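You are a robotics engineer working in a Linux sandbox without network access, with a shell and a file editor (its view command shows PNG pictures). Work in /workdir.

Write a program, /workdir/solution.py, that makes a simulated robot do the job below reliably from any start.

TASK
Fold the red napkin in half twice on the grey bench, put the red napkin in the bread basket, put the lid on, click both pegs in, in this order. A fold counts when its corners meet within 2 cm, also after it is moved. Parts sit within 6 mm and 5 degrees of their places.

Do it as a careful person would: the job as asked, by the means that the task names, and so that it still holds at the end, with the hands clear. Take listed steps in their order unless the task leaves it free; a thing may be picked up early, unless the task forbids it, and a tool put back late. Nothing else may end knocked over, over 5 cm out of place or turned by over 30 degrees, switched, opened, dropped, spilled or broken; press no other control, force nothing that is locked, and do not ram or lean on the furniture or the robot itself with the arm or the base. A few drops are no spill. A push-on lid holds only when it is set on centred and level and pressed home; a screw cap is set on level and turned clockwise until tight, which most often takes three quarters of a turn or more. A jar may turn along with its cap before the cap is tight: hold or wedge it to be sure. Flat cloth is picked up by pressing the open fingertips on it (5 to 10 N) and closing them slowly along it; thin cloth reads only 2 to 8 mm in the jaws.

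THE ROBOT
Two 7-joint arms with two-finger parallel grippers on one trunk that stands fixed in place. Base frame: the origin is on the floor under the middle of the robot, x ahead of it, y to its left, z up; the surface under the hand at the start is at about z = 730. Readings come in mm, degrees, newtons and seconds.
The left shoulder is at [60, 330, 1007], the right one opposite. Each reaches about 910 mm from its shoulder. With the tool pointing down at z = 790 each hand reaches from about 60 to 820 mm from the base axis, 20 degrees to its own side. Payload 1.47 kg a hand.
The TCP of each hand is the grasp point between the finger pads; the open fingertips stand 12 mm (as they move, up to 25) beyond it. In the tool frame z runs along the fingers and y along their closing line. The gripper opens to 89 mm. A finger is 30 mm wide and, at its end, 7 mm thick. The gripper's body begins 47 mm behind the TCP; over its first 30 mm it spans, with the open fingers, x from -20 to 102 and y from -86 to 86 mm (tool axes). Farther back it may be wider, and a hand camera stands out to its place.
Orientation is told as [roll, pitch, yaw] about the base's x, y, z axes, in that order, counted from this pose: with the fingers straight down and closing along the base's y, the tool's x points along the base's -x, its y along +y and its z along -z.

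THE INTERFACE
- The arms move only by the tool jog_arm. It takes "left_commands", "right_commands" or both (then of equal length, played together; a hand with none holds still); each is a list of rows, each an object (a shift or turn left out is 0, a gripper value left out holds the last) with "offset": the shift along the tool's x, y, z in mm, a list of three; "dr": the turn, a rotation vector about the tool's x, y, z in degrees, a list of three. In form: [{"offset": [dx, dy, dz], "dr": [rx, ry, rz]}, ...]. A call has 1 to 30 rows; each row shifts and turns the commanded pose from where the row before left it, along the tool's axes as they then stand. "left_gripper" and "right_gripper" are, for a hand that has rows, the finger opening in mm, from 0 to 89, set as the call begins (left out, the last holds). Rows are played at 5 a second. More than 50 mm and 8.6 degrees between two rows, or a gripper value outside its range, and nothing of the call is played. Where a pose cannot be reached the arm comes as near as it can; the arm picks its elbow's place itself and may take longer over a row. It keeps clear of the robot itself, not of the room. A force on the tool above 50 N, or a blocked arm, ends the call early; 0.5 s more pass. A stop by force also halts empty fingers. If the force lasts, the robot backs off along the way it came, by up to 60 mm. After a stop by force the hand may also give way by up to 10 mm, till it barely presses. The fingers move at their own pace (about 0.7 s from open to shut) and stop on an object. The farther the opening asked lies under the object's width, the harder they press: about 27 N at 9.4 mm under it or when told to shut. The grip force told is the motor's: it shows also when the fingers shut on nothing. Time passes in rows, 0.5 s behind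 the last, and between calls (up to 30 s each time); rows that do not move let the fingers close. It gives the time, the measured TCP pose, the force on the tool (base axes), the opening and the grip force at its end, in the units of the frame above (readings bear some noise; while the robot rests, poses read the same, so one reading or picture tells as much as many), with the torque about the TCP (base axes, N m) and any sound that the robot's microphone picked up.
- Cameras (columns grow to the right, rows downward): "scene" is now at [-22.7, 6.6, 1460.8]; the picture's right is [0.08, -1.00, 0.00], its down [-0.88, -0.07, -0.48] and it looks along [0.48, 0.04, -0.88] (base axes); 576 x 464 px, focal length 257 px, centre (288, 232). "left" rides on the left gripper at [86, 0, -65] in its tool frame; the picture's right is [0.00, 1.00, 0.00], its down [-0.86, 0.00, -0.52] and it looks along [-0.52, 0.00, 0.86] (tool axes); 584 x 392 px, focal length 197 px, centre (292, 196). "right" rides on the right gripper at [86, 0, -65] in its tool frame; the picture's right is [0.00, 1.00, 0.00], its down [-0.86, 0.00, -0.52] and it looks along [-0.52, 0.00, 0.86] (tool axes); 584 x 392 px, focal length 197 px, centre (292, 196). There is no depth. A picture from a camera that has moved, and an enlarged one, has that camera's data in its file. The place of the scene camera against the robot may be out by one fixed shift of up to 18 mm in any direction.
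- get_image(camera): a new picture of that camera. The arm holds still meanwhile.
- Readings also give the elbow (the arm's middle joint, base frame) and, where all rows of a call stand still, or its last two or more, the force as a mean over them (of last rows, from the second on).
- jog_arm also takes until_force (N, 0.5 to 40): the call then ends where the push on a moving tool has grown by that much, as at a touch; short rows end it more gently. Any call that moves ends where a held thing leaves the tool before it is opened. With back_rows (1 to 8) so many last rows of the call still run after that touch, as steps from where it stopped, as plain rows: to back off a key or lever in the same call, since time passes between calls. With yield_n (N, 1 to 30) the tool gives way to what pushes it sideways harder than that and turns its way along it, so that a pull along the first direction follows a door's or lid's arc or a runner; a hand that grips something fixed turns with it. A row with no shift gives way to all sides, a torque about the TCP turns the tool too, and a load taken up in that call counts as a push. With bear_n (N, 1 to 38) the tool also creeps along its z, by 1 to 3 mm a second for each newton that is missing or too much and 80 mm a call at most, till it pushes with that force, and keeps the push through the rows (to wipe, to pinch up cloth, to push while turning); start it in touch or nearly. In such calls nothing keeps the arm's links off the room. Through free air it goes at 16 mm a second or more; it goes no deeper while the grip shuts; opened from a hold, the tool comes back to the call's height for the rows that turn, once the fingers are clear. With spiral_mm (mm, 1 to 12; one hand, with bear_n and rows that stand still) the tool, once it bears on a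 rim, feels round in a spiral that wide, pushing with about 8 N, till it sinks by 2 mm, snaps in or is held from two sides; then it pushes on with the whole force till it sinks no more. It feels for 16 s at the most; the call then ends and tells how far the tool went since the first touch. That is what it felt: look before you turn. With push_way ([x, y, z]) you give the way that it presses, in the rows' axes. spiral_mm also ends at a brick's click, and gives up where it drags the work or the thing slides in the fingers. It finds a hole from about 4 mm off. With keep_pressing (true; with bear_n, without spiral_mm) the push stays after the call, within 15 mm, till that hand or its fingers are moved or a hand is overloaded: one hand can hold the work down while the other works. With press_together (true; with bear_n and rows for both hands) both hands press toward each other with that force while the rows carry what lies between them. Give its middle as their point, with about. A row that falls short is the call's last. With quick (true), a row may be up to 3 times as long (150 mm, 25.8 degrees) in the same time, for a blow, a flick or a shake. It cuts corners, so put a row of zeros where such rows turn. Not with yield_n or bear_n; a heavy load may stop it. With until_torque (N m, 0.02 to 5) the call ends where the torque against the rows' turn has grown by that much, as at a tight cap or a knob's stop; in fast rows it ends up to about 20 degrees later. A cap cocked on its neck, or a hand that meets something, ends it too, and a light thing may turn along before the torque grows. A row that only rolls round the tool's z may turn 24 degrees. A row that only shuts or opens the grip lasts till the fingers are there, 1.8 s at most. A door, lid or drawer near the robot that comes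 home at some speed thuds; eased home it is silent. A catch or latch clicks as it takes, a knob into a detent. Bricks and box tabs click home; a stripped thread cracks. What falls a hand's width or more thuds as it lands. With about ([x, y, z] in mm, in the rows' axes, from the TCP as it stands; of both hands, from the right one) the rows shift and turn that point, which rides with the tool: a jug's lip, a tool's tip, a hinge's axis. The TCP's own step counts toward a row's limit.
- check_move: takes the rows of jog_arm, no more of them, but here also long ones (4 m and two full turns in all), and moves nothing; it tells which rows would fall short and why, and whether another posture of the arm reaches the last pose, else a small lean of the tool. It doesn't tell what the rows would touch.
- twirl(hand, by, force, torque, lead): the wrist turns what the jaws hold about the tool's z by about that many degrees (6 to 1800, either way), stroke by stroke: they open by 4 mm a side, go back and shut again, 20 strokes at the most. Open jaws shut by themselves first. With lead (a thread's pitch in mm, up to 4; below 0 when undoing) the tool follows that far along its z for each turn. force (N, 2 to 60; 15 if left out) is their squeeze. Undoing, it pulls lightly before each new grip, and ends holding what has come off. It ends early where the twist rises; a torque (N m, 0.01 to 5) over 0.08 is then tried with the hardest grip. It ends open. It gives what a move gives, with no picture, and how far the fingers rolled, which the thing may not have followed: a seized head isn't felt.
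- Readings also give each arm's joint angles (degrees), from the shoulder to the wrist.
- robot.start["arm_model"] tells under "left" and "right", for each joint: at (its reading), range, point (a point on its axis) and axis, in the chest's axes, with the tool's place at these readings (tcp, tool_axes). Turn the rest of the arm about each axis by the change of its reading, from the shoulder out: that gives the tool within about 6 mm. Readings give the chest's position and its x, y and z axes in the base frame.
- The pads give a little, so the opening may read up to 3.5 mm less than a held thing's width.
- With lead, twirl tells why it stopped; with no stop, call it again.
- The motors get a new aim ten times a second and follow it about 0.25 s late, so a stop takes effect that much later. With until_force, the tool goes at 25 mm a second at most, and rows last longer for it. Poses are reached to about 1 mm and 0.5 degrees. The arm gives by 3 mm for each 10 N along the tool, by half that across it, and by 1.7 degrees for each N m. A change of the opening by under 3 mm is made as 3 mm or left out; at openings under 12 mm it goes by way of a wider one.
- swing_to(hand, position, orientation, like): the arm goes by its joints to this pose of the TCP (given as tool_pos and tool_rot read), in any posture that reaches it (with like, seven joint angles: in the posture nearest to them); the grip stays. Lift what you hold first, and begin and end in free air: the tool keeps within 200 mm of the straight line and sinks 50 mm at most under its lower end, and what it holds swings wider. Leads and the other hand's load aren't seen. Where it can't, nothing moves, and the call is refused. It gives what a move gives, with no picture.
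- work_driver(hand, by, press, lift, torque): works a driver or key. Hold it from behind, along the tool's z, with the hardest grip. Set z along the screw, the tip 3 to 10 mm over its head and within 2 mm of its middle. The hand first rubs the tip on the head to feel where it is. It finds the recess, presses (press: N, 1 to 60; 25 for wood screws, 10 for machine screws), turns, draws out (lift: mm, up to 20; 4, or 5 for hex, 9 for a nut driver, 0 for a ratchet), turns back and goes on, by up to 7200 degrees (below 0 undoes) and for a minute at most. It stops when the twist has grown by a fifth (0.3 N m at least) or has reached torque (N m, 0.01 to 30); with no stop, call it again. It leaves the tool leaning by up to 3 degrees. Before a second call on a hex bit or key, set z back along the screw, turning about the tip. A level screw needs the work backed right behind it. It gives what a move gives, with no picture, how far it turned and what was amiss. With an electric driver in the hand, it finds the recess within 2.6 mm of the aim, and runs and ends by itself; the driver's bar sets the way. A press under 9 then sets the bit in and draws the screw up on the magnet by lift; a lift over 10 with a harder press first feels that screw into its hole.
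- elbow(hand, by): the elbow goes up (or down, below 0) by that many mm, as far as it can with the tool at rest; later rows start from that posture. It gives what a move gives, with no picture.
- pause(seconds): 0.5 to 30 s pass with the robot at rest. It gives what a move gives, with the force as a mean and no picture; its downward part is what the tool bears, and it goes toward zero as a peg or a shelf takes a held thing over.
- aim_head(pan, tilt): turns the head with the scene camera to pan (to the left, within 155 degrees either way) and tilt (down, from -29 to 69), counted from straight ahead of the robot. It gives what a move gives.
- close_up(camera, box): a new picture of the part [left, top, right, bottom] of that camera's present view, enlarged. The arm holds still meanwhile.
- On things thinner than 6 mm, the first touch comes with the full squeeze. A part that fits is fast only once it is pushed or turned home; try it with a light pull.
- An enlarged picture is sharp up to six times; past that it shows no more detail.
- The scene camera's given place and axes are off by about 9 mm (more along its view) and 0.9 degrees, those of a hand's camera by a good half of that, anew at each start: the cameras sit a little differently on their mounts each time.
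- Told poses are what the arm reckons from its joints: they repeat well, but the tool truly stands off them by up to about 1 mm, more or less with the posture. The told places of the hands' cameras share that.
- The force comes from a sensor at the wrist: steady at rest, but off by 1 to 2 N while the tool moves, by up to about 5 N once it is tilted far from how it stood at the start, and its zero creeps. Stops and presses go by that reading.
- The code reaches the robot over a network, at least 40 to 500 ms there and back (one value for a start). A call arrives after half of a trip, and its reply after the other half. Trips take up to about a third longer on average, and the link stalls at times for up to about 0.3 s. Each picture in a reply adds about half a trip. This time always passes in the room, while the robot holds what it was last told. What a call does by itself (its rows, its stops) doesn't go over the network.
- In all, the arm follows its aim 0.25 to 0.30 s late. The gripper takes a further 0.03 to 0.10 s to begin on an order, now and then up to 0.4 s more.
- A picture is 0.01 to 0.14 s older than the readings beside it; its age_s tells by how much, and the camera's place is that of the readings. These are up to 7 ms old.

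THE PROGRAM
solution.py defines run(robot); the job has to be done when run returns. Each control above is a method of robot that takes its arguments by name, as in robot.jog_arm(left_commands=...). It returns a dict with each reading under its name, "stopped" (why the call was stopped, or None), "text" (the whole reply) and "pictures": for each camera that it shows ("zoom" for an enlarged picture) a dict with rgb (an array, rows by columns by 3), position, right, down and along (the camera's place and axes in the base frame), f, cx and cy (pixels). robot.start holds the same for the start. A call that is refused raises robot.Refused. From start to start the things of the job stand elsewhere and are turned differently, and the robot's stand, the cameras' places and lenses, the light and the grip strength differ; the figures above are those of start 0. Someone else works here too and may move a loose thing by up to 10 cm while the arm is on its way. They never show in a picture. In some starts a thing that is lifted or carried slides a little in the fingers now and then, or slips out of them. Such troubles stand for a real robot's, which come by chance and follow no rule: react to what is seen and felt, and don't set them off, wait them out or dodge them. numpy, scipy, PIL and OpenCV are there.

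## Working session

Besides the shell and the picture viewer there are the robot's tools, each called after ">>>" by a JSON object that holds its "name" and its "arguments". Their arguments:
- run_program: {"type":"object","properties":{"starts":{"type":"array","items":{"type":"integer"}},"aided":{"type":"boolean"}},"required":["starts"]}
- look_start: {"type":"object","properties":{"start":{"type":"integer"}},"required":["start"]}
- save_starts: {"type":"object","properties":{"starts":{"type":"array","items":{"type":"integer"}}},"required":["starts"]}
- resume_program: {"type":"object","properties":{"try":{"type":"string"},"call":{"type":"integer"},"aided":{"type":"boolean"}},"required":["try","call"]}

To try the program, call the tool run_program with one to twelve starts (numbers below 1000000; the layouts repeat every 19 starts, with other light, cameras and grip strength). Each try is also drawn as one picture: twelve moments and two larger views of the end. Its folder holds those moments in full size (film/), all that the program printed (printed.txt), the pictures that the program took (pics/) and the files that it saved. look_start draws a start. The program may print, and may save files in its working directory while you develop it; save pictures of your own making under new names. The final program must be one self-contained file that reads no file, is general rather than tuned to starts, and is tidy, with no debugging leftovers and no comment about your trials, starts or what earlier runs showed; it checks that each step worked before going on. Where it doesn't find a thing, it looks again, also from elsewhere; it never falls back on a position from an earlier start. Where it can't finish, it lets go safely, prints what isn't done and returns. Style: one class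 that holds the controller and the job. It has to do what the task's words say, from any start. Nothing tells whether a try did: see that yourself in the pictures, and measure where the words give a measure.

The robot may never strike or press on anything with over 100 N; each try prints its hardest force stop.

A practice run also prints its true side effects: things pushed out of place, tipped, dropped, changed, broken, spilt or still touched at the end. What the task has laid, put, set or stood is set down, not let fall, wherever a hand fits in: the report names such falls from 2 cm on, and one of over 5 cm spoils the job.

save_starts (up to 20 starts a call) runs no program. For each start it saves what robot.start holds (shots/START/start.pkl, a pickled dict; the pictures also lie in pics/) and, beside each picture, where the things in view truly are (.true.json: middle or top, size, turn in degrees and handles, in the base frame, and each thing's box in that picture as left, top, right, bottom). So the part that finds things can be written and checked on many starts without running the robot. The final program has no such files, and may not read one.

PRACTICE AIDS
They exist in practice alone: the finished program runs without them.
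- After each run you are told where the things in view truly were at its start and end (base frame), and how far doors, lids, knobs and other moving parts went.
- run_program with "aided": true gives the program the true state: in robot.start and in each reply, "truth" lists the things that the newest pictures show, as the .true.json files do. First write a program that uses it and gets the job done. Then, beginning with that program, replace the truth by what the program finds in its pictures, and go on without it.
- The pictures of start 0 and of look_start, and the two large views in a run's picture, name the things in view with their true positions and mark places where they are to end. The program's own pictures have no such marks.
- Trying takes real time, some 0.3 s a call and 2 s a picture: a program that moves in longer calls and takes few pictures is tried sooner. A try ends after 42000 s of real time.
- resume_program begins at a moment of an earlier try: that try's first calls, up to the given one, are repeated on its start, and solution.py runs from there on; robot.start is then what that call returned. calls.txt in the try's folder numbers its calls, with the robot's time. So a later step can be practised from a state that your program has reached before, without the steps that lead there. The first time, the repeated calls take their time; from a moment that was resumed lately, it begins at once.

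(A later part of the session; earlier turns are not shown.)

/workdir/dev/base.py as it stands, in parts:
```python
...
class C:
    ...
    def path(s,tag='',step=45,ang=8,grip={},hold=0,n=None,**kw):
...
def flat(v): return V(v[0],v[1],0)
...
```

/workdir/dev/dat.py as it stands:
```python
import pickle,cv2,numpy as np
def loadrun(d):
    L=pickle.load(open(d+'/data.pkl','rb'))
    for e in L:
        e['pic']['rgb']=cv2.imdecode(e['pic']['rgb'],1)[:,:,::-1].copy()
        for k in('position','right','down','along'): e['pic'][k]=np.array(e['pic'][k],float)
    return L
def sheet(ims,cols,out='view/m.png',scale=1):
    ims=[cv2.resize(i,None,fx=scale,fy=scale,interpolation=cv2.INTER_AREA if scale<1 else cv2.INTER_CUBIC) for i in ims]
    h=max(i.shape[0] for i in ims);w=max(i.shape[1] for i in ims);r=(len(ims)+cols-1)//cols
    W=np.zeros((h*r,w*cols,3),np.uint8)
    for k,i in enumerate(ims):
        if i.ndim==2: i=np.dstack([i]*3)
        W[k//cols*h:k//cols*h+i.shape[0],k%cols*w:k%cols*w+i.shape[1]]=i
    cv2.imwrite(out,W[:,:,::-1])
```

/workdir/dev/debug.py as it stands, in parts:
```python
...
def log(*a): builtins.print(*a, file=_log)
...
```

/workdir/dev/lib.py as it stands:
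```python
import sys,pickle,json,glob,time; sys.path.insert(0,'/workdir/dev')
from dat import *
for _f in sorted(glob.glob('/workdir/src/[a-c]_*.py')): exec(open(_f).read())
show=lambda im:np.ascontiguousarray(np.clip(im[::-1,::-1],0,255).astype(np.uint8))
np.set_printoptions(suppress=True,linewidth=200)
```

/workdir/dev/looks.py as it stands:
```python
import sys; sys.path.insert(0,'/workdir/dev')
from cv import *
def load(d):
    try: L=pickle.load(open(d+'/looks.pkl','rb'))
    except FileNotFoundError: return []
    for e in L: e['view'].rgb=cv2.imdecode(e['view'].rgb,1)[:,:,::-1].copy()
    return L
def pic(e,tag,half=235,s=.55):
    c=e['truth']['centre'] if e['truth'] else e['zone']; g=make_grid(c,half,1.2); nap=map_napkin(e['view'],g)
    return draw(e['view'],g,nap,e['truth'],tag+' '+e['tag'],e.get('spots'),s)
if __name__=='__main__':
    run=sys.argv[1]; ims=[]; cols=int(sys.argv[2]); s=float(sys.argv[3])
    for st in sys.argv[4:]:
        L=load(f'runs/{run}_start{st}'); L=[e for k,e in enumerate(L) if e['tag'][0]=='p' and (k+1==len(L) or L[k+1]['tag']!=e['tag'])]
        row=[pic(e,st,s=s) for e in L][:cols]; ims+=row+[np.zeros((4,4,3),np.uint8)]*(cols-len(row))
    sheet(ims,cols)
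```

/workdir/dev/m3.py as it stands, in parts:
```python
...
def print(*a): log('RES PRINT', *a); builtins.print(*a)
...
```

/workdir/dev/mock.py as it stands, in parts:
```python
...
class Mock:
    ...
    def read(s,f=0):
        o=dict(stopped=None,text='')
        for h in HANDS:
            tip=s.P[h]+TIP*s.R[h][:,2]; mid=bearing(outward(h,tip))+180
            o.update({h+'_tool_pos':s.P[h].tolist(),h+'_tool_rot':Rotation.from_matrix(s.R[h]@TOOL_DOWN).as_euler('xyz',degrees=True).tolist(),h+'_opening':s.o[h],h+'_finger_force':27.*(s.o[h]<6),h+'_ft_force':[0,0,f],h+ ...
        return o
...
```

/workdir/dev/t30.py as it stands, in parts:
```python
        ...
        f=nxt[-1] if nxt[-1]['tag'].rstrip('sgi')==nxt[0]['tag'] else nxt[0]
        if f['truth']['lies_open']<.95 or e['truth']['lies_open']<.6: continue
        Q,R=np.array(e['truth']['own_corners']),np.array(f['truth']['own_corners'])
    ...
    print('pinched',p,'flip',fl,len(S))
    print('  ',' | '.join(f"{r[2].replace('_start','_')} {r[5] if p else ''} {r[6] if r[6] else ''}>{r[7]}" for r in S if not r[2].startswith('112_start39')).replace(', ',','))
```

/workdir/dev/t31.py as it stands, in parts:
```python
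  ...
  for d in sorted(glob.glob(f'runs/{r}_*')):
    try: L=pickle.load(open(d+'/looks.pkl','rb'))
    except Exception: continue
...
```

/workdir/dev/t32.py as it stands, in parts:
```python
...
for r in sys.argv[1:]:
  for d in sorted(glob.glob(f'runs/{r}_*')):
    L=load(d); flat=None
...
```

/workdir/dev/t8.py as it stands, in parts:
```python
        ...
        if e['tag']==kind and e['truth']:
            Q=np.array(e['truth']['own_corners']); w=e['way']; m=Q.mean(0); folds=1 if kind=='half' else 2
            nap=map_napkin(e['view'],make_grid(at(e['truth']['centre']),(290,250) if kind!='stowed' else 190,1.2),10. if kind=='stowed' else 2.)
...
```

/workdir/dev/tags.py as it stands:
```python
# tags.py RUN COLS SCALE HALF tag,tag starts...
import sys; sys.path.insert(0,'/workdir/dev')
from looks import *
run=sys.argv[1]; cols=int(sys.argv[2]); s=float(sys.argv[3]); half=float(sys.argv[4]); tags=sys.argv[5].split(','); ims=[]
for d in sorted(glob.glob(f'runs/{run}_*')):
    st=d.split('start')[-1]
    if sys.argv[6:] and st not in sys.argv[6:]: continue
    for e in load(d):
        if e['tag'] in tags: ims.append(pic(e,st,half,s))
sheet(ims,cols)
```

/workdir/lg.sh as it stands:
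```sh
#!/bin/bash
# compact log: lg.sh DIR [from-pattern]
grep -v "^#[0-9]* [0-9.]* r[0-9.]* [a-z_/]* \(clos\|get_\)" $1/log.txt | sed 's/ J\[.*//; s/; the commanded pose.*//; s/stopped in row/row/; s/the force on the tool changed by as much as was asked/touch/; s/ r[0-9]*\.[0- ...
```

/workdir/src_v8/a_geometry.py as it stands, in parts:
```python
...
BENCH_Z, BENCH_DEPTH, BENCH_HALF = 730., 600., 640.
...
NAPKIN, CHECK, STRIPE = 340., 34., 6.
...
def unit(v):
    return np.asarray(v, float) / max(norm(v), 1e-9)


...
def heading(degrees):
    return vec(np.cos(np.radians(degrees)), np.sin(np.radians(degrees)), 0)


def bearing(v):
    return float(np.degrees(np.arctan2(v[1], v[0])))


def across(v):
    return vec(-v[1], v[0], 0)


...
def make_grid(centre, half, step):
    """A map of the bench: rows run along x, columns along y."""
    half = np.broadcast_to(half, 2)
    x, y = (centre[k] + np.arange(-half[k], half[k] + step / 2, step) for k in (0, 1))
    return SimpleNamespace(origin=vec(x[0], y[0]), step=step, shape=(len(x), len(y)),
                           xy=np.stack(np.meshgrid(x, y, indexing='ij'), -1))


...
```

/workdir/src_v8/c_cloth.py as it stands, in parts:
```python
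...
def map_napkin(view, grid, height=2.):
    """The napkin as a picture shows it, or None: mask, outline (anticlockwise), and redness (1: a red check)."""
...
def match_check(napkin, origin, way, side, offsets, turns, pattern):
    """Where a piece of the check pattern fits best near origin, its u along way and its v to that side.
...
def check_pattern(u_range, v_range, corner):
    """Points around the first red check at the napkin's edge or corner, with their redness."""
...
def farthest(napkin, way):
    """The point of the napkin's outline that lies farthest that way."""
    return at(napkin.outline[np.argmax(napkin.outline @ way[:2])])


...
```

```bash
cd /workdir; python3 - <<'E'
import sys; sys.path.insert(0,'/workdir/dev')
from looks import *
ims=[]
for d in ('116_start55','116_start64','116_start66','112_start43','112_start48'):
    L=[e for e in load('runs/'+d) if e['tag'] not in('curl','f1','f2')]
    k=[i for i,e in enumerate(L) if e['tag'] in('half','quarter') and e.get('spots')][-1 if '66' in d else 0]
    row=[pic(e,d[-2:],200,.6) for e in L[k:] if e.get('spots')][:7]
    ims+=row+[np.zeros((4,4,3),np.uint8)]*(7-len(row))
sheet(ims,7)
E
```

```text
(no output)
```

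View /workdir/view/m.png

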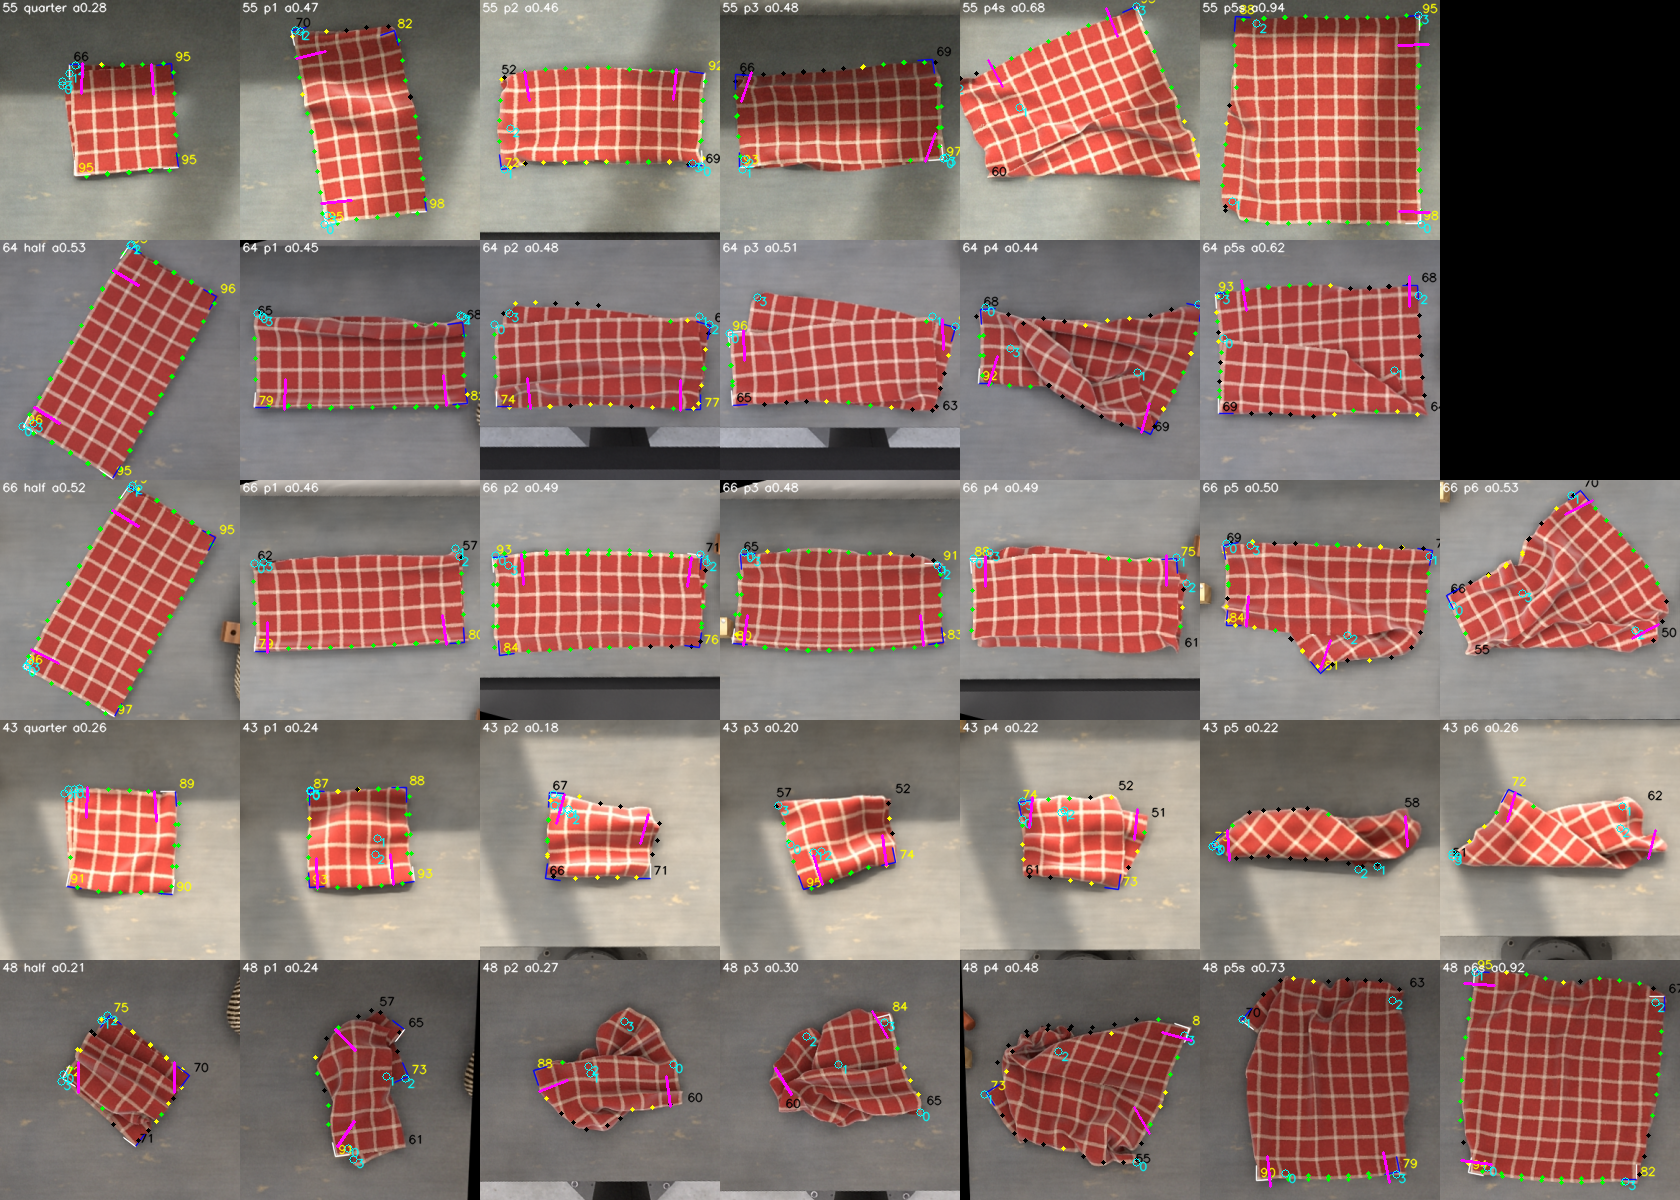

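```bash
cd /workdir; for d in runs/116_* runs/117_*; do ./lg.sh $d 330 | grep -B1 "passed its limit\|blocked" | grep -v "^--" | sed "s/^/${d#runs/} /" | grep -v press_peg; done | cut -c1-330 | head -40
```

```text
(no output)
```

```bash
cd /workdir; for s in 55 60; do ./lg.sh runs/116_start$s 260 | grep -B7 -A8 "does not sink" | cut -c1-260; echo; done; ./lg.sh runs/116_start56 300 | grep -B5 -A3 "no way there"
```

```text
#322 776.2 put_lid/carry_lid/take_knob right=2 rightG=50.0 r [379.3 -39.7 785.9] y-169 F[0.2, 0.0, 0.6] o49.9/0
#323 777.8 put_lid/carry_lid/take_knob right=4 until_force=8 r [380.3 -38.7 764.3] y-169 F[0.2, 0.0, 0.5] o49.9/0
#324 778.9 put_lid/carry_lid/take_knob/hold right=1 rightG=0.0 r [380.1 -38.8 764.3] y-169 F[0.4, -0.5, 0.5] o32.0/28
#325 780.5 put_lid/carry_lid right=4 r [379.2 -39.3 838.6] y-169 F[-0.2, 0.0, -1.6] o32.0/28
#326 784.0 put_lid/carry_lid right=13 r [ 363.5 -407.4 840.4] y-171 F[-0.2, 0.2, -1.4] o31.7/28
#327 785.3 put_lid/carry_lid/set_down/travel right=3 r [ 363.2 -407.9 824.6] y-170 F[-0.2, -0.2, -1.5] o31.7/28
#328 786.8 put_lid/carry_lid/set_down right=8 until_force=4.0 r [ 363. -408.2 818.2] y-170 F[0.2, 0.0, -1.7] o31.7/28 > row 4 (right hand): touch
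RES PRINT Trying again: the lid does not sink onto the basket
#329 790.1 recover/put_back/travel right=12 r [381.7 -38.6 788.6] y-169 l[1. 1.] F[0.0, -0.5, -1.9] o31.7/27
#330 792.0 recover/put_back right=5 until_force=4 r [379.8 -39.1 764.8] y-169 F[-0.3, -0.1, -1.8] o31.7/28
#331 793.1 recover/put_back/hold left=1 right=1 leftG=67.6 rightG=49.7 l [ 398.5 439.6 1011.3] y-90 F[-0.7, 0.9, 0.4] o67.5/0 r [380.1 -39.3 765. ] y-169 F[-0.2, 0.0, 0.0] o49.6/0
#332 794.5 recover/put_back left=3 right=3 l [ 398.1 439.6 1070.8] y-90 F[-0.8, 0.8, 0.2] o67.5/0 r [379.3 -39.2 825.3] y-169 F[-0.4, 0.0, 0.4] o49.6/0
#333 798.2 recover/rest/travel left=15 right=15 l [ 400. 439.8 1010.2] y-90 F[-0.7, 0.6, 0.4] o67.5/0 r [ 400.5 -440.6 1009.7] y90 F[0.2, 0.0, -0.1] o49.6/0
#334 800.4 recover/survey/travel left=7 right=7 l [ 389.7 489.5 1129.9] y-90 F[-0.4, 0.7, 0.2] o67.5/0 r [ 389.5 -449.3 1130. ] y90 F[-0.1, 0.3, 0.2] o49.6/0
#337 804.5 recover/survey/travel left=14 l [ 388.8 79.8 1129.9] y-90 F[-0.5, 0.8, 0.2] o67.5/0
#339 807.4 note_weaves/locate/look/travel right=8 r [ 360. -339.8 1047.5] y90 l[ 0. -13.] F[-0.4, 0.2, 0.0] o49.6/0
--
#351 828.9 put_lid/carry_lid/take_knob right=2 rightG=50.0 r [379. -39.4 786.4] y-164 F[0.0, 0.6, 0.0] o49.6/0
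#352 830.5 put_lid/carry_lid/take_knob right=4 until_force=8 r [379. -38.9 763.7] y-164 F[0.0, 0.2, 0.3] o49.6/0
#353 831.9 put_lid/carry_lid/take_knob/hold right=1 rightG=0.0 r [378.8 -38.9 763.9] y-164 F[-0.4, -0.2, 0.7] o32.0/28
#354 833.4 put_lid/carry_lid right=4 r [379.3 -38.1 839.4] y-164 F[-0.1, 0.2, -1.8] o32.0/29
#355 836.8 put_lid/carry_lid right=13 r [ 362.2 -408.5 839.3] y-171 F[-0.1, 0.2, -1.8] o31.7/28
#356 838.1 put_lid/carry_lid/set_down/travel right=3 r [ 363.5 -407.9 823.5] y-171 F[-0.4, -0.1, -1.7] o31.7/28
#357 839.6 put_lid/carry_lid/set_down right=8 until_force=4.0 r [ 363.7 -407.9 818.3] y-171 F[-1.2, 0.4, 1.7] o31.7/27 > row 4 (right hand): touch
RES PRINT Trying again: the lid does not sink onto the basket
#358 842.7 recover/put_back/travel right=12 r [377.6 -38. 788.7] y-164 F[-0.2, 0.3, -1.5] o31.7/28
#359 844.5 recover/put_back right=5 until_force=4 r [378.9 -40.3 764.6] y-164 F[-0.2, 0.0, -1.4] o31.7/28
#360 845.6 recover/put_back/hold left=1 right=1 leftG=85.5 rightG=49.7 l [ 399.7 439.4 1010.7] y-90 F[-0.5, 0.8, 0.5] o85.8/0 r [378.7 -40.3 764.7] y-164 F[-0.2, 0.0, 0.3] o49.6/0
#361 847.0 recover/put_back left=3 right=3 l [ 399.6 439.3 1070.4] y-90 F[-0.2, 0.8, 0.3] o85.8/0 r [378.7 -39.4 825.2] y-164 F[0.0, -0.2, 0.1] o49.6/0
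#362 850.9 recover/rest/travel left=16 right=16 l [ 400.2 440.7 1010.1] y-90 F[-0.2, 1.1, 0.3] o85.8/0 r [ 399. -441.2 1009.3] y90 F[0.0, 0.0, -0.1] o49.6/0
#363 852.5 recover/ease_arms/straighten right=4 r [ 380.1 -329.1 1079.1] y90 F[-0.4, -0.2, 0.0] o49.6/0
#364 854.9 recover/ease_arms/straighten swin hand=right position=[380.0, -330.0, 1105.0] orientation=[0, 0, 160] like=[5, -10, 0, 120, 0, 70, 0] r [ 380. -330.1 1079.8] y160 F[-0.2, 0.0, 0.2] o49.6/0
#365 858.2 recover/survey/travel left=13 right=13 l [ 479.9 580.2 1130.1] y-90 F[-0.4, 0.9, 0.7] o85.8/0 r [ 480. -360.6 1130.3] y90 F[-0.3, 0.2, -0.2] o49.6/0

#261 584.2 put_lid/carry_lid/take_knob right=2 rightG=50.0 r [423.2 -54.5 786.1] y135 F[-0.1, 0.5, -0.2] o49.6/0 > stops so far: 1, the hardest at 50 N
#262 585.7 put_lid/carry_lid/take_knob right=4 until_force=8 r [424.7 -56. 763.6] y136 F[0.1, 0.1, 0.2] o49.6/0 > stops so far: 1, the hardest at 50 N
#263 586.7 put_lid/carry_lid/take_knob/hold right=1 rightG=0.0 r [424.9 -55.8 764.7] y136 F[0.2, 0.6, 0.0] o31.9/28 > stops so far: 1, the hardest at 50 N
#264 588.2 put_lid/carry_lid right=4 r [425.2 -56. 839.4] y135 F[0.3, 0.1, -1.8] o31.9/28 > stops so far: 1, the hardest at 50 N
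#265 591.4 put_lid/carry_lid right=13 r [ 455.6 -442.7 837.2] y134 F[0.1, 0.5, -1.6] o31.9/28 > stops so far: 1, the hardest at 50 N
#266 592.7 put_lid/carry_lid/set_down/travel right=3 r [ 457.1 -441.8 824.9] y135 F[0.3, 0.5, -1.6] o31.9/28 > stops so far: 1, the hardest at 50 N
#267 594.1 put_lid/carry_lid/set_down right=8 until_force=4.0 r [ 457. -441.7 817.4] y135 F[0.0, 0.4, -1.8] o31.9/28 > stops so far: 1, the hardest at 50 N > row 4 (right hand): touch
RES PRINT Trying again: the lid does not sink onto the basket
#268 597.3 recover/put_back/travel right=12 r [426. -55.1 787.9] y135 F[0.0, 0.3, -1.7] o31.5/28 > stops so far: 1, the hardest at 50 N
#269 598.9 recover/put_back right=5 until_force=4 r [425.6 -57. 766.7] y135 F[0.0, 0.3, -1.0] o31.5/28 > stops so far: 1, the hardest at 50 N
#270 600.0 recover/put_back/hold left=1 right=1 leftG=67.6 rightG=49.5 l [ 398.3 439.5 1010.8] y-90 F[0.5, 0.3, -0.5] o67.6/0 r [425.1 -57. 765.5] y135 F[-0.2, 0.2, -0.1] o49.6/0 > stops so far: 1, the hardest at 50 N
#271 601.2 recover/put_back left=3 right=3 l [ 398.1 439. 1070.9] y-90 F[0.4, 0.2, -0.4] o67.6/0 r [424.9 -56.7 826.1] y135 F[0.2, 0.5, -0.1] o49.6/0 > stops so far: 1, the hardest at 50 N
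#272 604.2 recover/rest/travel left=12 right=12 l [ 400.3 440.4 1009.9] y-90 F[0.1, 0.4, -0.3] o67.6/0 r [ 401.1 -440.2 1010.3] y90 F[0.1, 0.5, 0.0] o49.6/0 > stops so far: 1, the hardest at 50 N
#273 606.5 recover/ease_arms/straighten right=4 r [ 381.6 -330.2 1080.5] y90 F[-0.3, 0.4, 0.1] o49.6/0 > stops so far: 1, the hardest at 50 N
#274 611.2 recover/ease_arms/straighten swin hand=right position=[380.0, -330.0, 1105.0] orientation=[0, 0, 160] like=[5, -10, 0, 120, 0, 70, 0] r [ 380. -329.7 1079.9] y160 F[-0.1, 0.2, -0.2] o49.6/0 > stops so far: 1, the hardest at 50 N
#275 614.5 recover/survey/travel left=13 right=13 l [ 390.2 489.4 1129.7] y-90 F[0.2, 0.3, -0.8] o67.6/0 r [ 389.7 -450.2 1130.5] y90 F[-0.2, 0.3, 0.0] o49.6/0 > stops so far: 1, the hardest at 50 N

#337 767.0 advance_napkin/fold_again/lay_fold left=14 right=14 l [527. 48.6 754.8] y-90 l[ 40. -14.] F[0.4, -0.4, -0.1] o3.2/28 r [524.9 -83.1 755.6] y90 l[40. 14.] F[0.9, 1.2, 1.3] o3.2/7 > stops so far: 2, the hardest at 50 N
#338 768.0 advance_napkin/fold_again/lay_fold/hold left=1 right=1 leftG=32.57142857142857 rightG=32.57142857142857 l [526.8 48.4 754.8] y-90 l[ 40. -14.] F[0.3, -0.4, -0.1] o32.1/0 r [524.8 -83.1 755.5] y90 l[40. 14.] F[0.9, 1.1, 1.4] o32.1/0 > stops so far: 2, the hardest at 50 N
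#339 770.4 advance_napkin/fold_again/lay_fold left=5 right=5 l [485.7 47.6 810.9] y-90 l[ 12. -13.] F[0.1, 0.3, -0.4] o32.1/0 r [486.1 -83.4 810.1] y90 l[12. 13.] F[0.3, 1.5, 0.9] o32.1/0 > stops so far: 2, the hardest at 50 N
#340 773.3 ease_arms/make_room/rest/travel right=11 r [ 398.9 -440. 1009.5] y90 F[0.3, 2.3, 0.6] o32.1/0 > stops so far: 2, the hardest at 50 N
#341 776.5 advance_napkin/ease_arms/straighten left=12 l [ 379.5 329.9 1079.5] y-90 F[0.0, 0.3, 0.2] o32.1/0 > stops so far: 2, the hardest at 50 N
RES PRINT Trying again: it found no way there; nothing moved
#342 777.6 recover/put_back/hold left=1 right=1 leftG=50.1 rightG=50.1 l [ 379.6 330.8 1079.2] y-90 F[-0.2, 0.0, 0.2] o50.0/0 r [ 399. -439.4 1010.3] y90 F[0.4, 2.1, 0.7] o50.0/0 > stops so far: 2, the hardest at 50 N
#343 778.8 recover/put_back left=3 right=3 l [ 379.8 330.6 1132.5] y-90 F[0.0, 0.1, -0.2] o50.0/0 r [ 398.8 -439.4 1069.8] y90 F[0.5, 2.3, 0.4] o50.0/0 > left hand out of reach, approached as far as the arm can: row 3 (row 3: joint 5, 6 at its end (1 is at the shoulder); short by 8.0 mm and 0.0 degr
#344 780.6 recover/rest/travel left=6 right=6 l [ 399.5 440.5 1009.5] y-90 F[0.3, -0.1, 0.0] o50.0/0 r [ 400.1 -440.1 1010.2] y90 F[0.3, 1.8, 0.8] o50.0/0 > stops so far: 2, the hardest at 50 N
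```

```bash
cd /workdir; for d in runs/116_* runs/117_*; do python3 - $d <<'E'
import sys,re
t=open(sys.argv[1]+'/log.txt').read().split('\n#'); prev=0
for k,b in enumerate(t):
    m=re.search(r'stops so far: (\d+)',b); n=int(m[1]) if m else prev
    if n>prev and 'press_peg' not in b: print(sys.argv[1][5:],re.sub(r'\s+',' ',re.sub(r' J\[.*','',b))[:420])
    prev=n
E
done; ./lg.sh runs/116_start55 260 | grep "set_down" | cut -c1-200;  ./lg.sh runs/116_start56 1000 | grep "^#341" ; grep -A1 "^#341" runs/116_start56/log.txt
```

```text
116_start54 251 538.5 r9.3 prepare_napkin/spread/pinch/hold jog_ left=1 right=1 leftG=0.0 rightG=0.0 bear_n=8 l [299.1 117.4 730.7] y-93 l[0. 0.] F[0.8, 0.3, 3.5][0.02, -0.06, -0.01] o2.0/28 r [ 296.9 -138.7 731. ] y87 l[-0. -1.] F[-0.3, -0.7, 2.4][0.04, 0.05, 0.0] o2.0/29 > stops so far: 1, the hardest at 50 N > stopped in row 1 (left hand): the force on the tool passed its limit at 50 N (the readings are from after the stop); 
116_start56 192 422.8 r6.7 prepare_napkin/spread/pinch/hold jog_ left=1 right=1 leftG=0.0 rightG=0.0 bear_n=8 l [299.9 95.8 730.8] y-93 l[ 1. -0.] F[-0.2, -1.4, 4.5][-0.01, 0.07, 0.02] o1.6/27 r [ 309.5 -172.5 731.6] y92 l[-0. -3.] F[0.0, 1.9, 0.2][-0.19, -0.01, 0.0] o2.4/9 > stops so far: 1, the hardest at 50 N > stopped in row 1 (left hand): the force on the tool passed its limit at 50 N (the readings are from after the stop);
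116_start56 278 631.1 r9.9 prepare_napkin/spread/pinch/hold jog_ left=1 right=1 leftG=0.0 rightG=0.0 bear_n=8 l [308.8 113.7 731.5] y-93 l[ 1. -0.] F[-0.8, 0.2, 3.0][0.0, -0.04, 0.02] o1.6/28 r [ 311.2 -177.9 731.5] y92 l[-1. -5.] F[-2.4, -0.2, 12.6][-0.22, 0.13, 0.03] o1.9/27 > stops so far: 2, the hardest at 50 N > stopped in row 1 (right hand): the force on the tool passed its limit at 50 N (the readings are from after the st
116_start58 285 664.0 r10.8 prepare_napkin/spread/pinch/hold jog_ left=1 right=1 leftG=0.0 rightG=0.0 bear_n=8 l [293.5 153.9 731.8] y-92 l[-1. 4.] F[-0.3, 0.3, 1.3][-0.07, 0.02, -0.02] o2.5/4 r [ 292.9 -111.3 731.1] y88 l[1. 1.] F[0.3, 0.4, 0.7][-0.04, 0.02, 0.02] o8.0/1 > stops so far: 1, the hardest at 50 N > stopped in row 1 (left hand): the force on the tool passed its limit at 50 N (the readings are from after the stop); t
116_start60 87 176.3 r9.3 prepare_napkin/spread/pinch/hold jog_ left=1 right=1 leftG=0.0 rightG=0.0 bear_n=8 l [295.6 112.5 730.8] y-96 l[ 0. -0.] F[1.8, 1.1, 7.9][0.09, -0.04, 0.01] o2.1/28 r [ 292.9 -178.5 732.7] y88 l[-1. -9.] F[-4.6, -0.2, 16.9][0.13, -0.1, 0.05] o7.2/0 > stops so far: 1, the hardest at 50 N > stopped in row 1 (right hand): the force on the tool passed its limit at 50 N (the readings are from after the stop)
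116_start64 25 43.4 r10.8 prepare_napkin/spread/pinch/hold jog_ left=1 right=1 leftG=0.0 rightG=0.0 bear_n=8 l [300.6 178.4 730.9] y-107 l[-2. -3.] F[0.7, -0.4, 1.5][0.05, 0.05, -0.01] o2.0/28 r [403.2 45.2 733.1] y163 l[-2. 2.] F[-0.4, 0.3, 0.8][-0.03, -0.01, 0.0] o2.0/28 > stops so far: 1, the hardest at 50 N > stopped in row 1 (left hand): the force on the tool passed its limit at 50 N (the readings are from after the stop); 
116_start64 62 134.3 r10.1 prepare_napkin/spread/pinch/hold jog_ left=1 right=1 leftG=0.0 rightG=0.0 bear_n=8 l [278.2 155.5 731.8] y-90 l[-1. 8.] F[2.1, 0.4, 8.2][0.04, -0.08, 0.0] o2.0/28 r [ 274.7 -117.6 731.2] y92 l[-0. -1.] F[-0.4, -0.1, 1.7][-0.05, -0.03, -0.01] o2.0/28 > stops so far: 2, the hardest at 50 N > stopped in row 1 (left hand): the force on the tool passed its limit at 50 N (the readings are from after the stop
116_start64 130 293.2 r10.7 prepare_napkin/spread/pinch/hold jog_ left=1 right=1 leftG=0.0 rightG=0.0 bear_n=8 l [289.9 204.2 734.7] y-88 l[-1. 15.] F[-2.5, -1.2, 8.6][-0.02, 0.02, -0.02] o6.4/0 r [289.6 -59.1 731.1] y92 l[1. 0.] F[-0.2, 0.3, 0.3][0.05, -0.04, 0.01] o2.0/28 > stops so far: 3, the hardest at 50 N > stopped in row 1 (left hand): the force on the tool passed its limit at 50 N (the readings are from after the stop);
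117_start41 91 202.7 r7.8 prepare_napkin/spread/pinch/hold jog_ left=1 right=1 leftG=0.0 rightG=0.0 bear_n=8 l [279. 73.8 730.9] y-82 l[1. 0.] F[0.0, -0.2, 1.0][0.06, 0.02, 0.01] o2.0/26 r [ 315.4 -219.5 732.4] y105 l[ 1. -8.] F[-0.6, -0.8, 4.0][0.16, 0.11, 0.0] o2.0/26 > stops so far: 1, the hardest at 50 N > stopped in row 1 (right hand): the force on the tool passed its limit at 50 N (the readings are from after the stop); th
117_start45 23 39.8 r10.8 prepare_napkin/spread/pinch/hold jog_ left=1 right=1 leftG=0.0 rightG=0.0 bear_n=8 l [310.5 203.4 733. ] y-108 l[2. 9.] F[-0.6, 0.0, 1.7][-0.02, -0.01, 0.0] o2.2/29 r [404.6 43.9 733.1] y163 l[1. 1.] F[0.5, 0.3, 2.4][0.1, 0.03, 0.01] o13.0/2 > stops so far: 1, the hardest at 50 N > stopped in row 1 (left hand): the force on the tool passed its limit at 50 N (the readings are from after the stop); the co
117_start50 162 421.0 r10.1 prepare_napkin/spread/pinch/hold jog_ left=1 right=1 leftG=0.0 rightG=0.0 bear_n=8 l [295.6 195.1 733.3] y-88 l[-1. 12.] F[0.2, -0.6, 0.3][0.11, -0.04, 0.01] o10.8/3 r [ 297.7 -101.2 730.9] y91 l[1. 1.] F[0.2, -0.4, 0.7][0.02, 0.0, 0.01] o1.9/21 > stops so far: 1, the hardest at 50 N > stopped in row 1 (left hand): the force on the tool passed its limit at 50 N (the readings are from after the stop); 
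#311 755.2 put_lid/carry_lid/set_down/travel left=4 l [378.9 -39.4 790.4] y-170 F[-0.4, 0.5, -1.3] o32.0/28
#312 757.8 put_lid/carry_lid/set_down left=8 until_force=4.0 l [379.6 -40.5 764.9] y-171 F[-1.0, 0.3, 0.5] o32.0/28 > row 8 (left hand): touch
#327 785.3 put_lid/carry_lid/set_down/travel right=3 r [ 363.2 -407.9 824.6] y-170 F[-0.2, -0.2, -1.5] o31.7/28
#328 786.8 put_lid/carry_lid/set_down right=8 until_force=4.0 r [ 363. -408.2 818.2] y-170 F[0.2, 0.0, -1.7] o31.7/28 > row 4 (right hand): touch
#356 838.1 put_lid/carry_lid/set_down/travel right=3 r [ 363.5 -407.9 823.5] y-171 F[-0.4, -0.1, -1.7] o31.7/28
#357 839.6 put_lid/carry_lid/set_down right=8 until_force=4.0 r [ 363.7 -407.9 818.3] y-171 F[-1.2, 0.4, 1.7] o31.7/27 > row 4 (right hand): touch
#387 896.4 put_lid/carry_lid/set_down/travel right=3 r [ 362.6 -407.6 823.6] y-171 F[-0.2, 0.1, -1.6] o32.0/28
#388 898.8 put_lid/carry_lid/set_down right=8 until_force=4.0 r [ 363.5 -408.4 799.5] y-171 F[0.1, -0.9, -1.2] o32.0/28 > row 8 (right hand): touch
#341 776.5 advance_napkin/ease_arms/straighten left=12 l [ 379.5 329.9 1079.5] y-90 F[0.0, 0.3, 0.2] o32.1/0 > stops so far: 2, the hardest at 50 N
#341 776.5 r7.4 advance_napkin/ease_arms/straighten jog_ left=12
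      l [ 379.5  329.9 1079.5] y-90 l[ 0. -0.] F[0.0, 0.3, 0.2] o32.1/0 J[-77, 29, 108, 98, 152, -92, -57]
```

```bash
cd /workdir; cat > dev/t33.py <<'E'
import sys,glob,pickle,numpy as np
sys.path.insert(0,'/workdir/dev')
from cv import *
def ear(Q,k):
    a,b=Q[0],Q[2]; m=(a+b)/2; d=unit(b-a); n=across(d); n=n*np.sign((Q[k]-m)@n)
    return int(round(240.4-(Q[k]-m)@n)), int(Q[k][2]-730)
A={True:[],False:[]}
for r in sys.argv[1:]:
  for d in sorted(glob.glob(f'runs/{r}_*')):
    try: L=pickle.load(open(d+'/looks.pkl','rb'))
    except Exception: continue
    for e,f in zip(L,L[1:]):
        if f['tag']==e['tag']+'s' and e['truth'] and f['truth'] and f['truth']['lies_open']>.95 and e['truth']['lies_open']>.9 and '112_start39' not in d:
            Q,R=np.array(e['truth']['own_corners']),np.array(f['truth']['own_corners'])
            move=(R.mean(0)-Q.mean(0))[0]
            for c in (1,3):
                lead=(R[c]-R.mean(0))[0]*move>0
                A[lead].append(f"{ear(Q,c)}>{ear(R,c)}".replace(' ',''))
print('corner at the pressed edge (trailing in the spread):',' '.join(A[True])); print('corner at the far edge (held in the spread):',' '.join(A[False]))
E
python3 dev/t33.py 099 112 117; python3 dev/t8.py stowed 117 2>&1 | tail -5; python3 dev/tags.py 117 2 2 130 stowed
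```

```text
corner at the pressed edge (trailing in the spread): (2,3)>(-5,1) (2,1)>(2,1) (6,2)>(1,2) (28,1)>(24,1) (21,1)>(22,1) (14,12)>(11,12) (22,8)>(21,4) (13,20)>(10,21) (9,1)>(4,1) (7,9)>(0,9) (3,1)>(4,0) (37,1)>(46,1) (8,1)>(6,1) (20,28)>(16,26) (17,3)>(6,2) (-2,4)>(-6,3) (5,1)>(0,1) (9,1)>(6,1) (3,1)>(1,1) (1,1)>(-3,1) (-3,5)>(-3,5) (9,1)>(7,1) (4,1)>(4,1) (5,1)>(5,1) (4,1)>(-2,1) (36,1)>(36,1) (33,1)>(36,1) (33,1)>(37,1) (38,1)>(36,1) (29,1)>(31,1) (24,15)>(22,15) (11,12)>(7,12) (9,1)>(10,1) (1,1)>(0,1) (9,1)>(3,1) (2,3)>(-2,3) (-2,2)>(0,2) (79,1)>(57,1) (13,10)>(7,10) (10,1)>(8,1) (4,1)>(0,1) (1,2)>(0,2) (16,10)>(14,10) (24,1)>(25,1) (14,1)>(29,1) (22,1)>(24,1) (0,1)>(1,1) (19,5)>(12,14) (3,1)>(0,1) (25,24)>(25,24) (22,24)>(19,24) (31,24)>(34,24) (28,24)>(27,25) (11,3)>(2,4) (0,1)>(-1,1)
corner at the far edge (held in the spread): (5,1)>(5,1) (8,1)>(-3,1) (12,1)>(7,5) (3,1)>(2,1) (18,1)>(-2,1) (39,5)>(23,9) (13,16)>(11,15) (8,12)>(10,12) (8,1)>(3,1) (-6,1)>(-5,1) (-2,-2)>(-2,-2) (10,11)>(10,11) (40,5)>(10,6) (5,1)>(2,1) (2,1)>(-1,1) (-2,1)>(-3,1) (33,27)>(35,27) (15,1)>(3,1) (13,1)>(9,1) (5,1)>(-1,1) (7,1)>(2,1) (17,23)>(17,22) (10,1)>(9,1) (-1,3)>(-3,3) (13,1)>(7,1) (14,1)>(0,1) (26,1)>(4,1) (10,1)>(6,1) (11,1)>(0,1) (11,1)>(-1,1) (8,1)>(13,1) (20,1)>(10,1) (18,10)>(9,10) (23,14)>(20,14) (16,12)>(10,14) (4,1)>(0,1) (3,1)>(3,1) (13,15)>(12,15) (15,7)>(6,8) (-2,1)>(12,1) (10,22)>(13,22) (1,1)>(-2,1) (-1,15)>(2,15) (22,1)>(4,1) (2,2)>(-2,1) (7,5)>(1,5) (0,4)>(-3,3) (7,2)>(0,1) (5,1)>(1,1) (4,1)>(-2,1) (22,1)>(4,1) (14,0)>(0,1) (16,1)>(1,1) (2,1)>(2,1) (11,4)>(7,1) (12,14)>(14,21) (9,14)>(6,16)
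117 43 true 10 seen 99 fill 0.89 size [ 0 11] |L fit 0.96 org(-8,-3) far 8 z [6 6 5 7]
117 48 true  9 seen  8 fill 0.92 size [8 5] |L fit 0.97 org(-10,-7) far 5 z [5 9 8 6]
```

```bash
cd /workdir; cat dev/lib.py | head -20; cat > dev/t34.py <<'E'
import sys,glob,pickle,numpy as np
sys.path.insert(0,'/workdir/dev')
from looks import *
def ear(Q,k):
    a,b=Q[0],Q[2]; m=(a+b)/2; d=unit(b-a); n=across(d); n=n*np.sign((Q[k]-m)@n)
    return int(round(240.4-(Q[k]-m)@n)), int(Q[k][2]-730)
def corner_lack(napkin, out):
    tip = farthest(napkin, out)
    origin = match_check(napkin, tip, heading(bearing(out) + 135), 1, [np.arange(-22, 11, 1.)] * 2, range(-8, 9, 2),
                         check_pattern((18, 76), (18, 76), False))[1]
    return (origin - tip) @ out + STRIPE * np.sqrt(.5)
rows=[]
for r in sys.argv[1:]:
  for d in sorted(glob.glob(f'runs/{r}_*')):
    L=load(d); flat=None
    for e in L:
        if e['tag'][0]=='p': flat=e; nap=None
        if e['tag']=='curl' and flat['truth']:
            Q=np.array(flat['truth']['own_corners']); out=e['out']; k=int(np.argmax(Q@out))
            if nap is None: nap=map_napkin(flat['view'],make_grid(flat['truth']['centre'],(290,250),1.2))
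            tip=farthest(nap,out); view=e['view']; sl=map_napkin(view,make_grid(tip-25*out,90,1.2))
            slopes=[(tip-p)@out/(p[2]-BENCH_Z) for p in (view.place,nap.seen_from)]
            h=2+(farthest(sl,out)-tip)@out/(slopes[0]-slopes[1])
            rows.append((*ear(Q,k)[::-1],round(h),round(corner_lack(nap,out)),round(corner_lack(sl,out)),d[5:]))
for r in sorted(rows):
    if r[0]>3 or r[2]>4 or r[1]>7: print('z %2d lack %3d | h %3d lack_top %3d lack_slant %3d %s'%r)
print([r[2] for r in rows if r[0]<=3])
E
python3 dev/t34.py 112 116 117
```

```text
import sys,pickle,json,glob,time; sys.path.insert(0,'/workdir/dev')
from dat import *
for _f in sorted(glob.glob('/workdir/src/[a-c]_*.py')): exec(open(_f).read())
show=lambda im:np.ascontiguousarray(np.clip(im[::-1,::-1],0,255).astype(np.uint8))
np.set_printoptions(suppress=True,linewidth=200)
z  1 lack  -2 | h  11 lack_top   2 lack_slant   2 116_start65
z  1 lack   0 | h  29 lack_top   4 lack_slant   4 116_start65
z  1 lack   3 | h   5 lack_top   7 lack_slant   8 116_start60
z  1 lack   3 | h   5 lack_top   8 lack_slant   8 116_start55
z  1 lack   5 | h   9 lack_top   8 lack_slant  12 116_start63
z  1 lack   8 | h   0 lack_top  13 lack_slant  13 112_start50
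z  1 lack   9 | h  -3 lack_top  11 lack_slant  12 116_start60
z  1 lack   9 | h   1 lack_top   9 lack_slant   8 112_start51
z  1 lack  10 | h   0 lack_top  16 lack_slant  17 112_start49
z  1 lack  10 | h  12 lack_top   8 lack_slant  10 116_start59
z  2 lack  -1 | h   5 lack_top   1 lack_slant   4 116_start60
z  3 lack  -5 | h   5 lack_top   3 lack_slant   1 117_start45
z  3 lack   4 | h   7 lack_top   4 lack_slant   6 116_start55
z  4 lack   2 | h   9 lack_top   4 lack_slant   5 116_start54
z  4 lack   4 | h   2 lack_top  11 lack_slant  13 116_start56
z  4 lack   4 | h   2 lack_top  12 lack_slant  13 116_start56
z  5 lack   1 | h   4 lack_top   6 lack_slant   4 117_start39
z  5 lack   1 | h   6 lack_top   8 lack_slant  10 116_start55
z  5 lack   2 | h   5 lack_top   4 lack_slant   6 116_start56
z  5 lack   4 | h   0 lack_top   4 lack_slant   4 116_start58
z  6 lack   4 | h   0 lack_top   6 lack_slant   6 116_start66
z  6 lack   6 | h   7 lack_top   6 lack_slant   8 116_start55
z  6 lack  10 | h   5 lack_top  10 lack_slant   9 112_start45
z  7 lack   6 | h   7 lack_top   6 lack_slant   4 112_start47
z  7 lack   9 | h  11 lack_top   8 lack_slant   1 112_start39
z  8 lack  -1 | h   0 lack_top   4 lack_slant   6 116_start60
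z  8 lack  -1 | h   5 lack_top   2 lack_slant   0 117_start44
z  8 lack   6 | h   5 lack_top   9 lack_slant   6 112_start47
z  9 lack  -2 | h   2 lack_top   6 lack_slant   8 116_start55
z  9 lack  -1 | h  10 lack_top   2 lack_slant  -2 117_start45
z  9 lack   2 | h   7 lack_top   3 lack_slant   6 116_start64
z 10 lack  -4 | h   8 lack_top   1 lack_slant  -4 112_start51
z 10 lack  -1 | h   7 lack_top   3 lack_slant   6 116_start64
z 10 lack  12 | h   8 lack_top   8 lack_slant   6 117_start41
z 10 lack  14 | h   9 lack_top   9 lack_slant   6 117_start41
z 10 lack  16 | h  12 lack_top   7 lack_slant   4 112_start41
z 11 lack   3 | h  10 lack_top   2 lack_slant   6 116_start62
z 11 lack  15 | h  11 lack_top   9 lack_slant   5 112_start41
z 12 lack   7 | h  12 lack_top   4 lack_slant  -2 112_start41
z 13 lack  -4 | h  11 lack_top  -2 lack_slant  -8 117_start51
z 13 lack   0 | h  10 lack_top   1 lack_slant  -6 112_start45
z 13 lack   3 | h  11 lack_top   6 lack_slant   8 116_start56
z 13 lack   5 | h  13 lack_top   6 lack_slant  10 116_start63
z 13 lack   6 | h   9 lack_top   5 lack_slant   8 116_start64
z 13 lack  11 | h  10 lack_top   6 lack_slant   1 112_start45
z 13 lack  11 | h  10 lack_top  10 lack_slant  13 116_start64
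z 14 lack   5 | h  18 lack_top   4 lack_slant   9 116_start59
z 14 lack  12 | h  11 lack_top   7 lack_slant   3 117_start44
z 14 lack  20 | h   8 lack_top  13 lack_slant   8 112_start41
z 15 lack   2 | h  12 lack_top  -1 lack_slant  -8 112_start51
z 15 lack  10 | h  11 lack_top   8 lack_slant   0 112_start41
z 15 lack  12 | h  16 lack_top  13 lack_slant   3 112_start47
z 15 lack  17 | h  17 lack_top   7 lack_slant  11 116_start66
z 16 lack   1 | h  10 lack_top   1 lack_slant   7 116_start59
z 16 lack   4 | h  12 lack_top  -1 lack_slant   3 116_start64
z 16 lack   6 | h  15 lack_top   7 lack_slant  -3 117_start51
z 16 lack  16 | h  16 lack_top   6 lack_slant  15 116_start62
z 16 lack  21 | h  15 lack_top  10 lack_slant  13 116_start60
z 17 lack   8 | h  15 lack_top   5 lack_slant  11 116_start62
z 19 lack   9 | h  17 lack_top   8 lack_slant  12 116_start63
z 19 lack  17 | h  12 lack_top   6 lack_slant  11 116_start56
z 20 lack   6 | h  21 lack_top   6 lack_slant  11 116_start58
z 22 lack  13 | h  19 lack_top   4 lack_slant  -8 112_start49
z 24 lack  19 | h  24 lack_top   9 lack_slant  -2 117_start49
z 25 lack  17 | h  23 lack_top  10 lack_slant  16 116_start63
[-1, 3, 0, -2, 0, 1, 3, 3, 4, 1, -1, 0, 1, 0, 0, 2, 1, 1, 0, 4, -3, 7, -5, -1, 5, 2, -3, 0, 1, 0, -1, 2, 12, 5, -3, 5, 0, -3, 2, -4, 2, 3, -3, 9, -2, -4, 2, 0, 29, -3, 11, -3, 1, 1, 2, 1, 1, -1, 0, -1, -2, 2, 3, 0, 5, 1, 3, 1, 1, -1, 2, 0, 2, 0, 0]
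```

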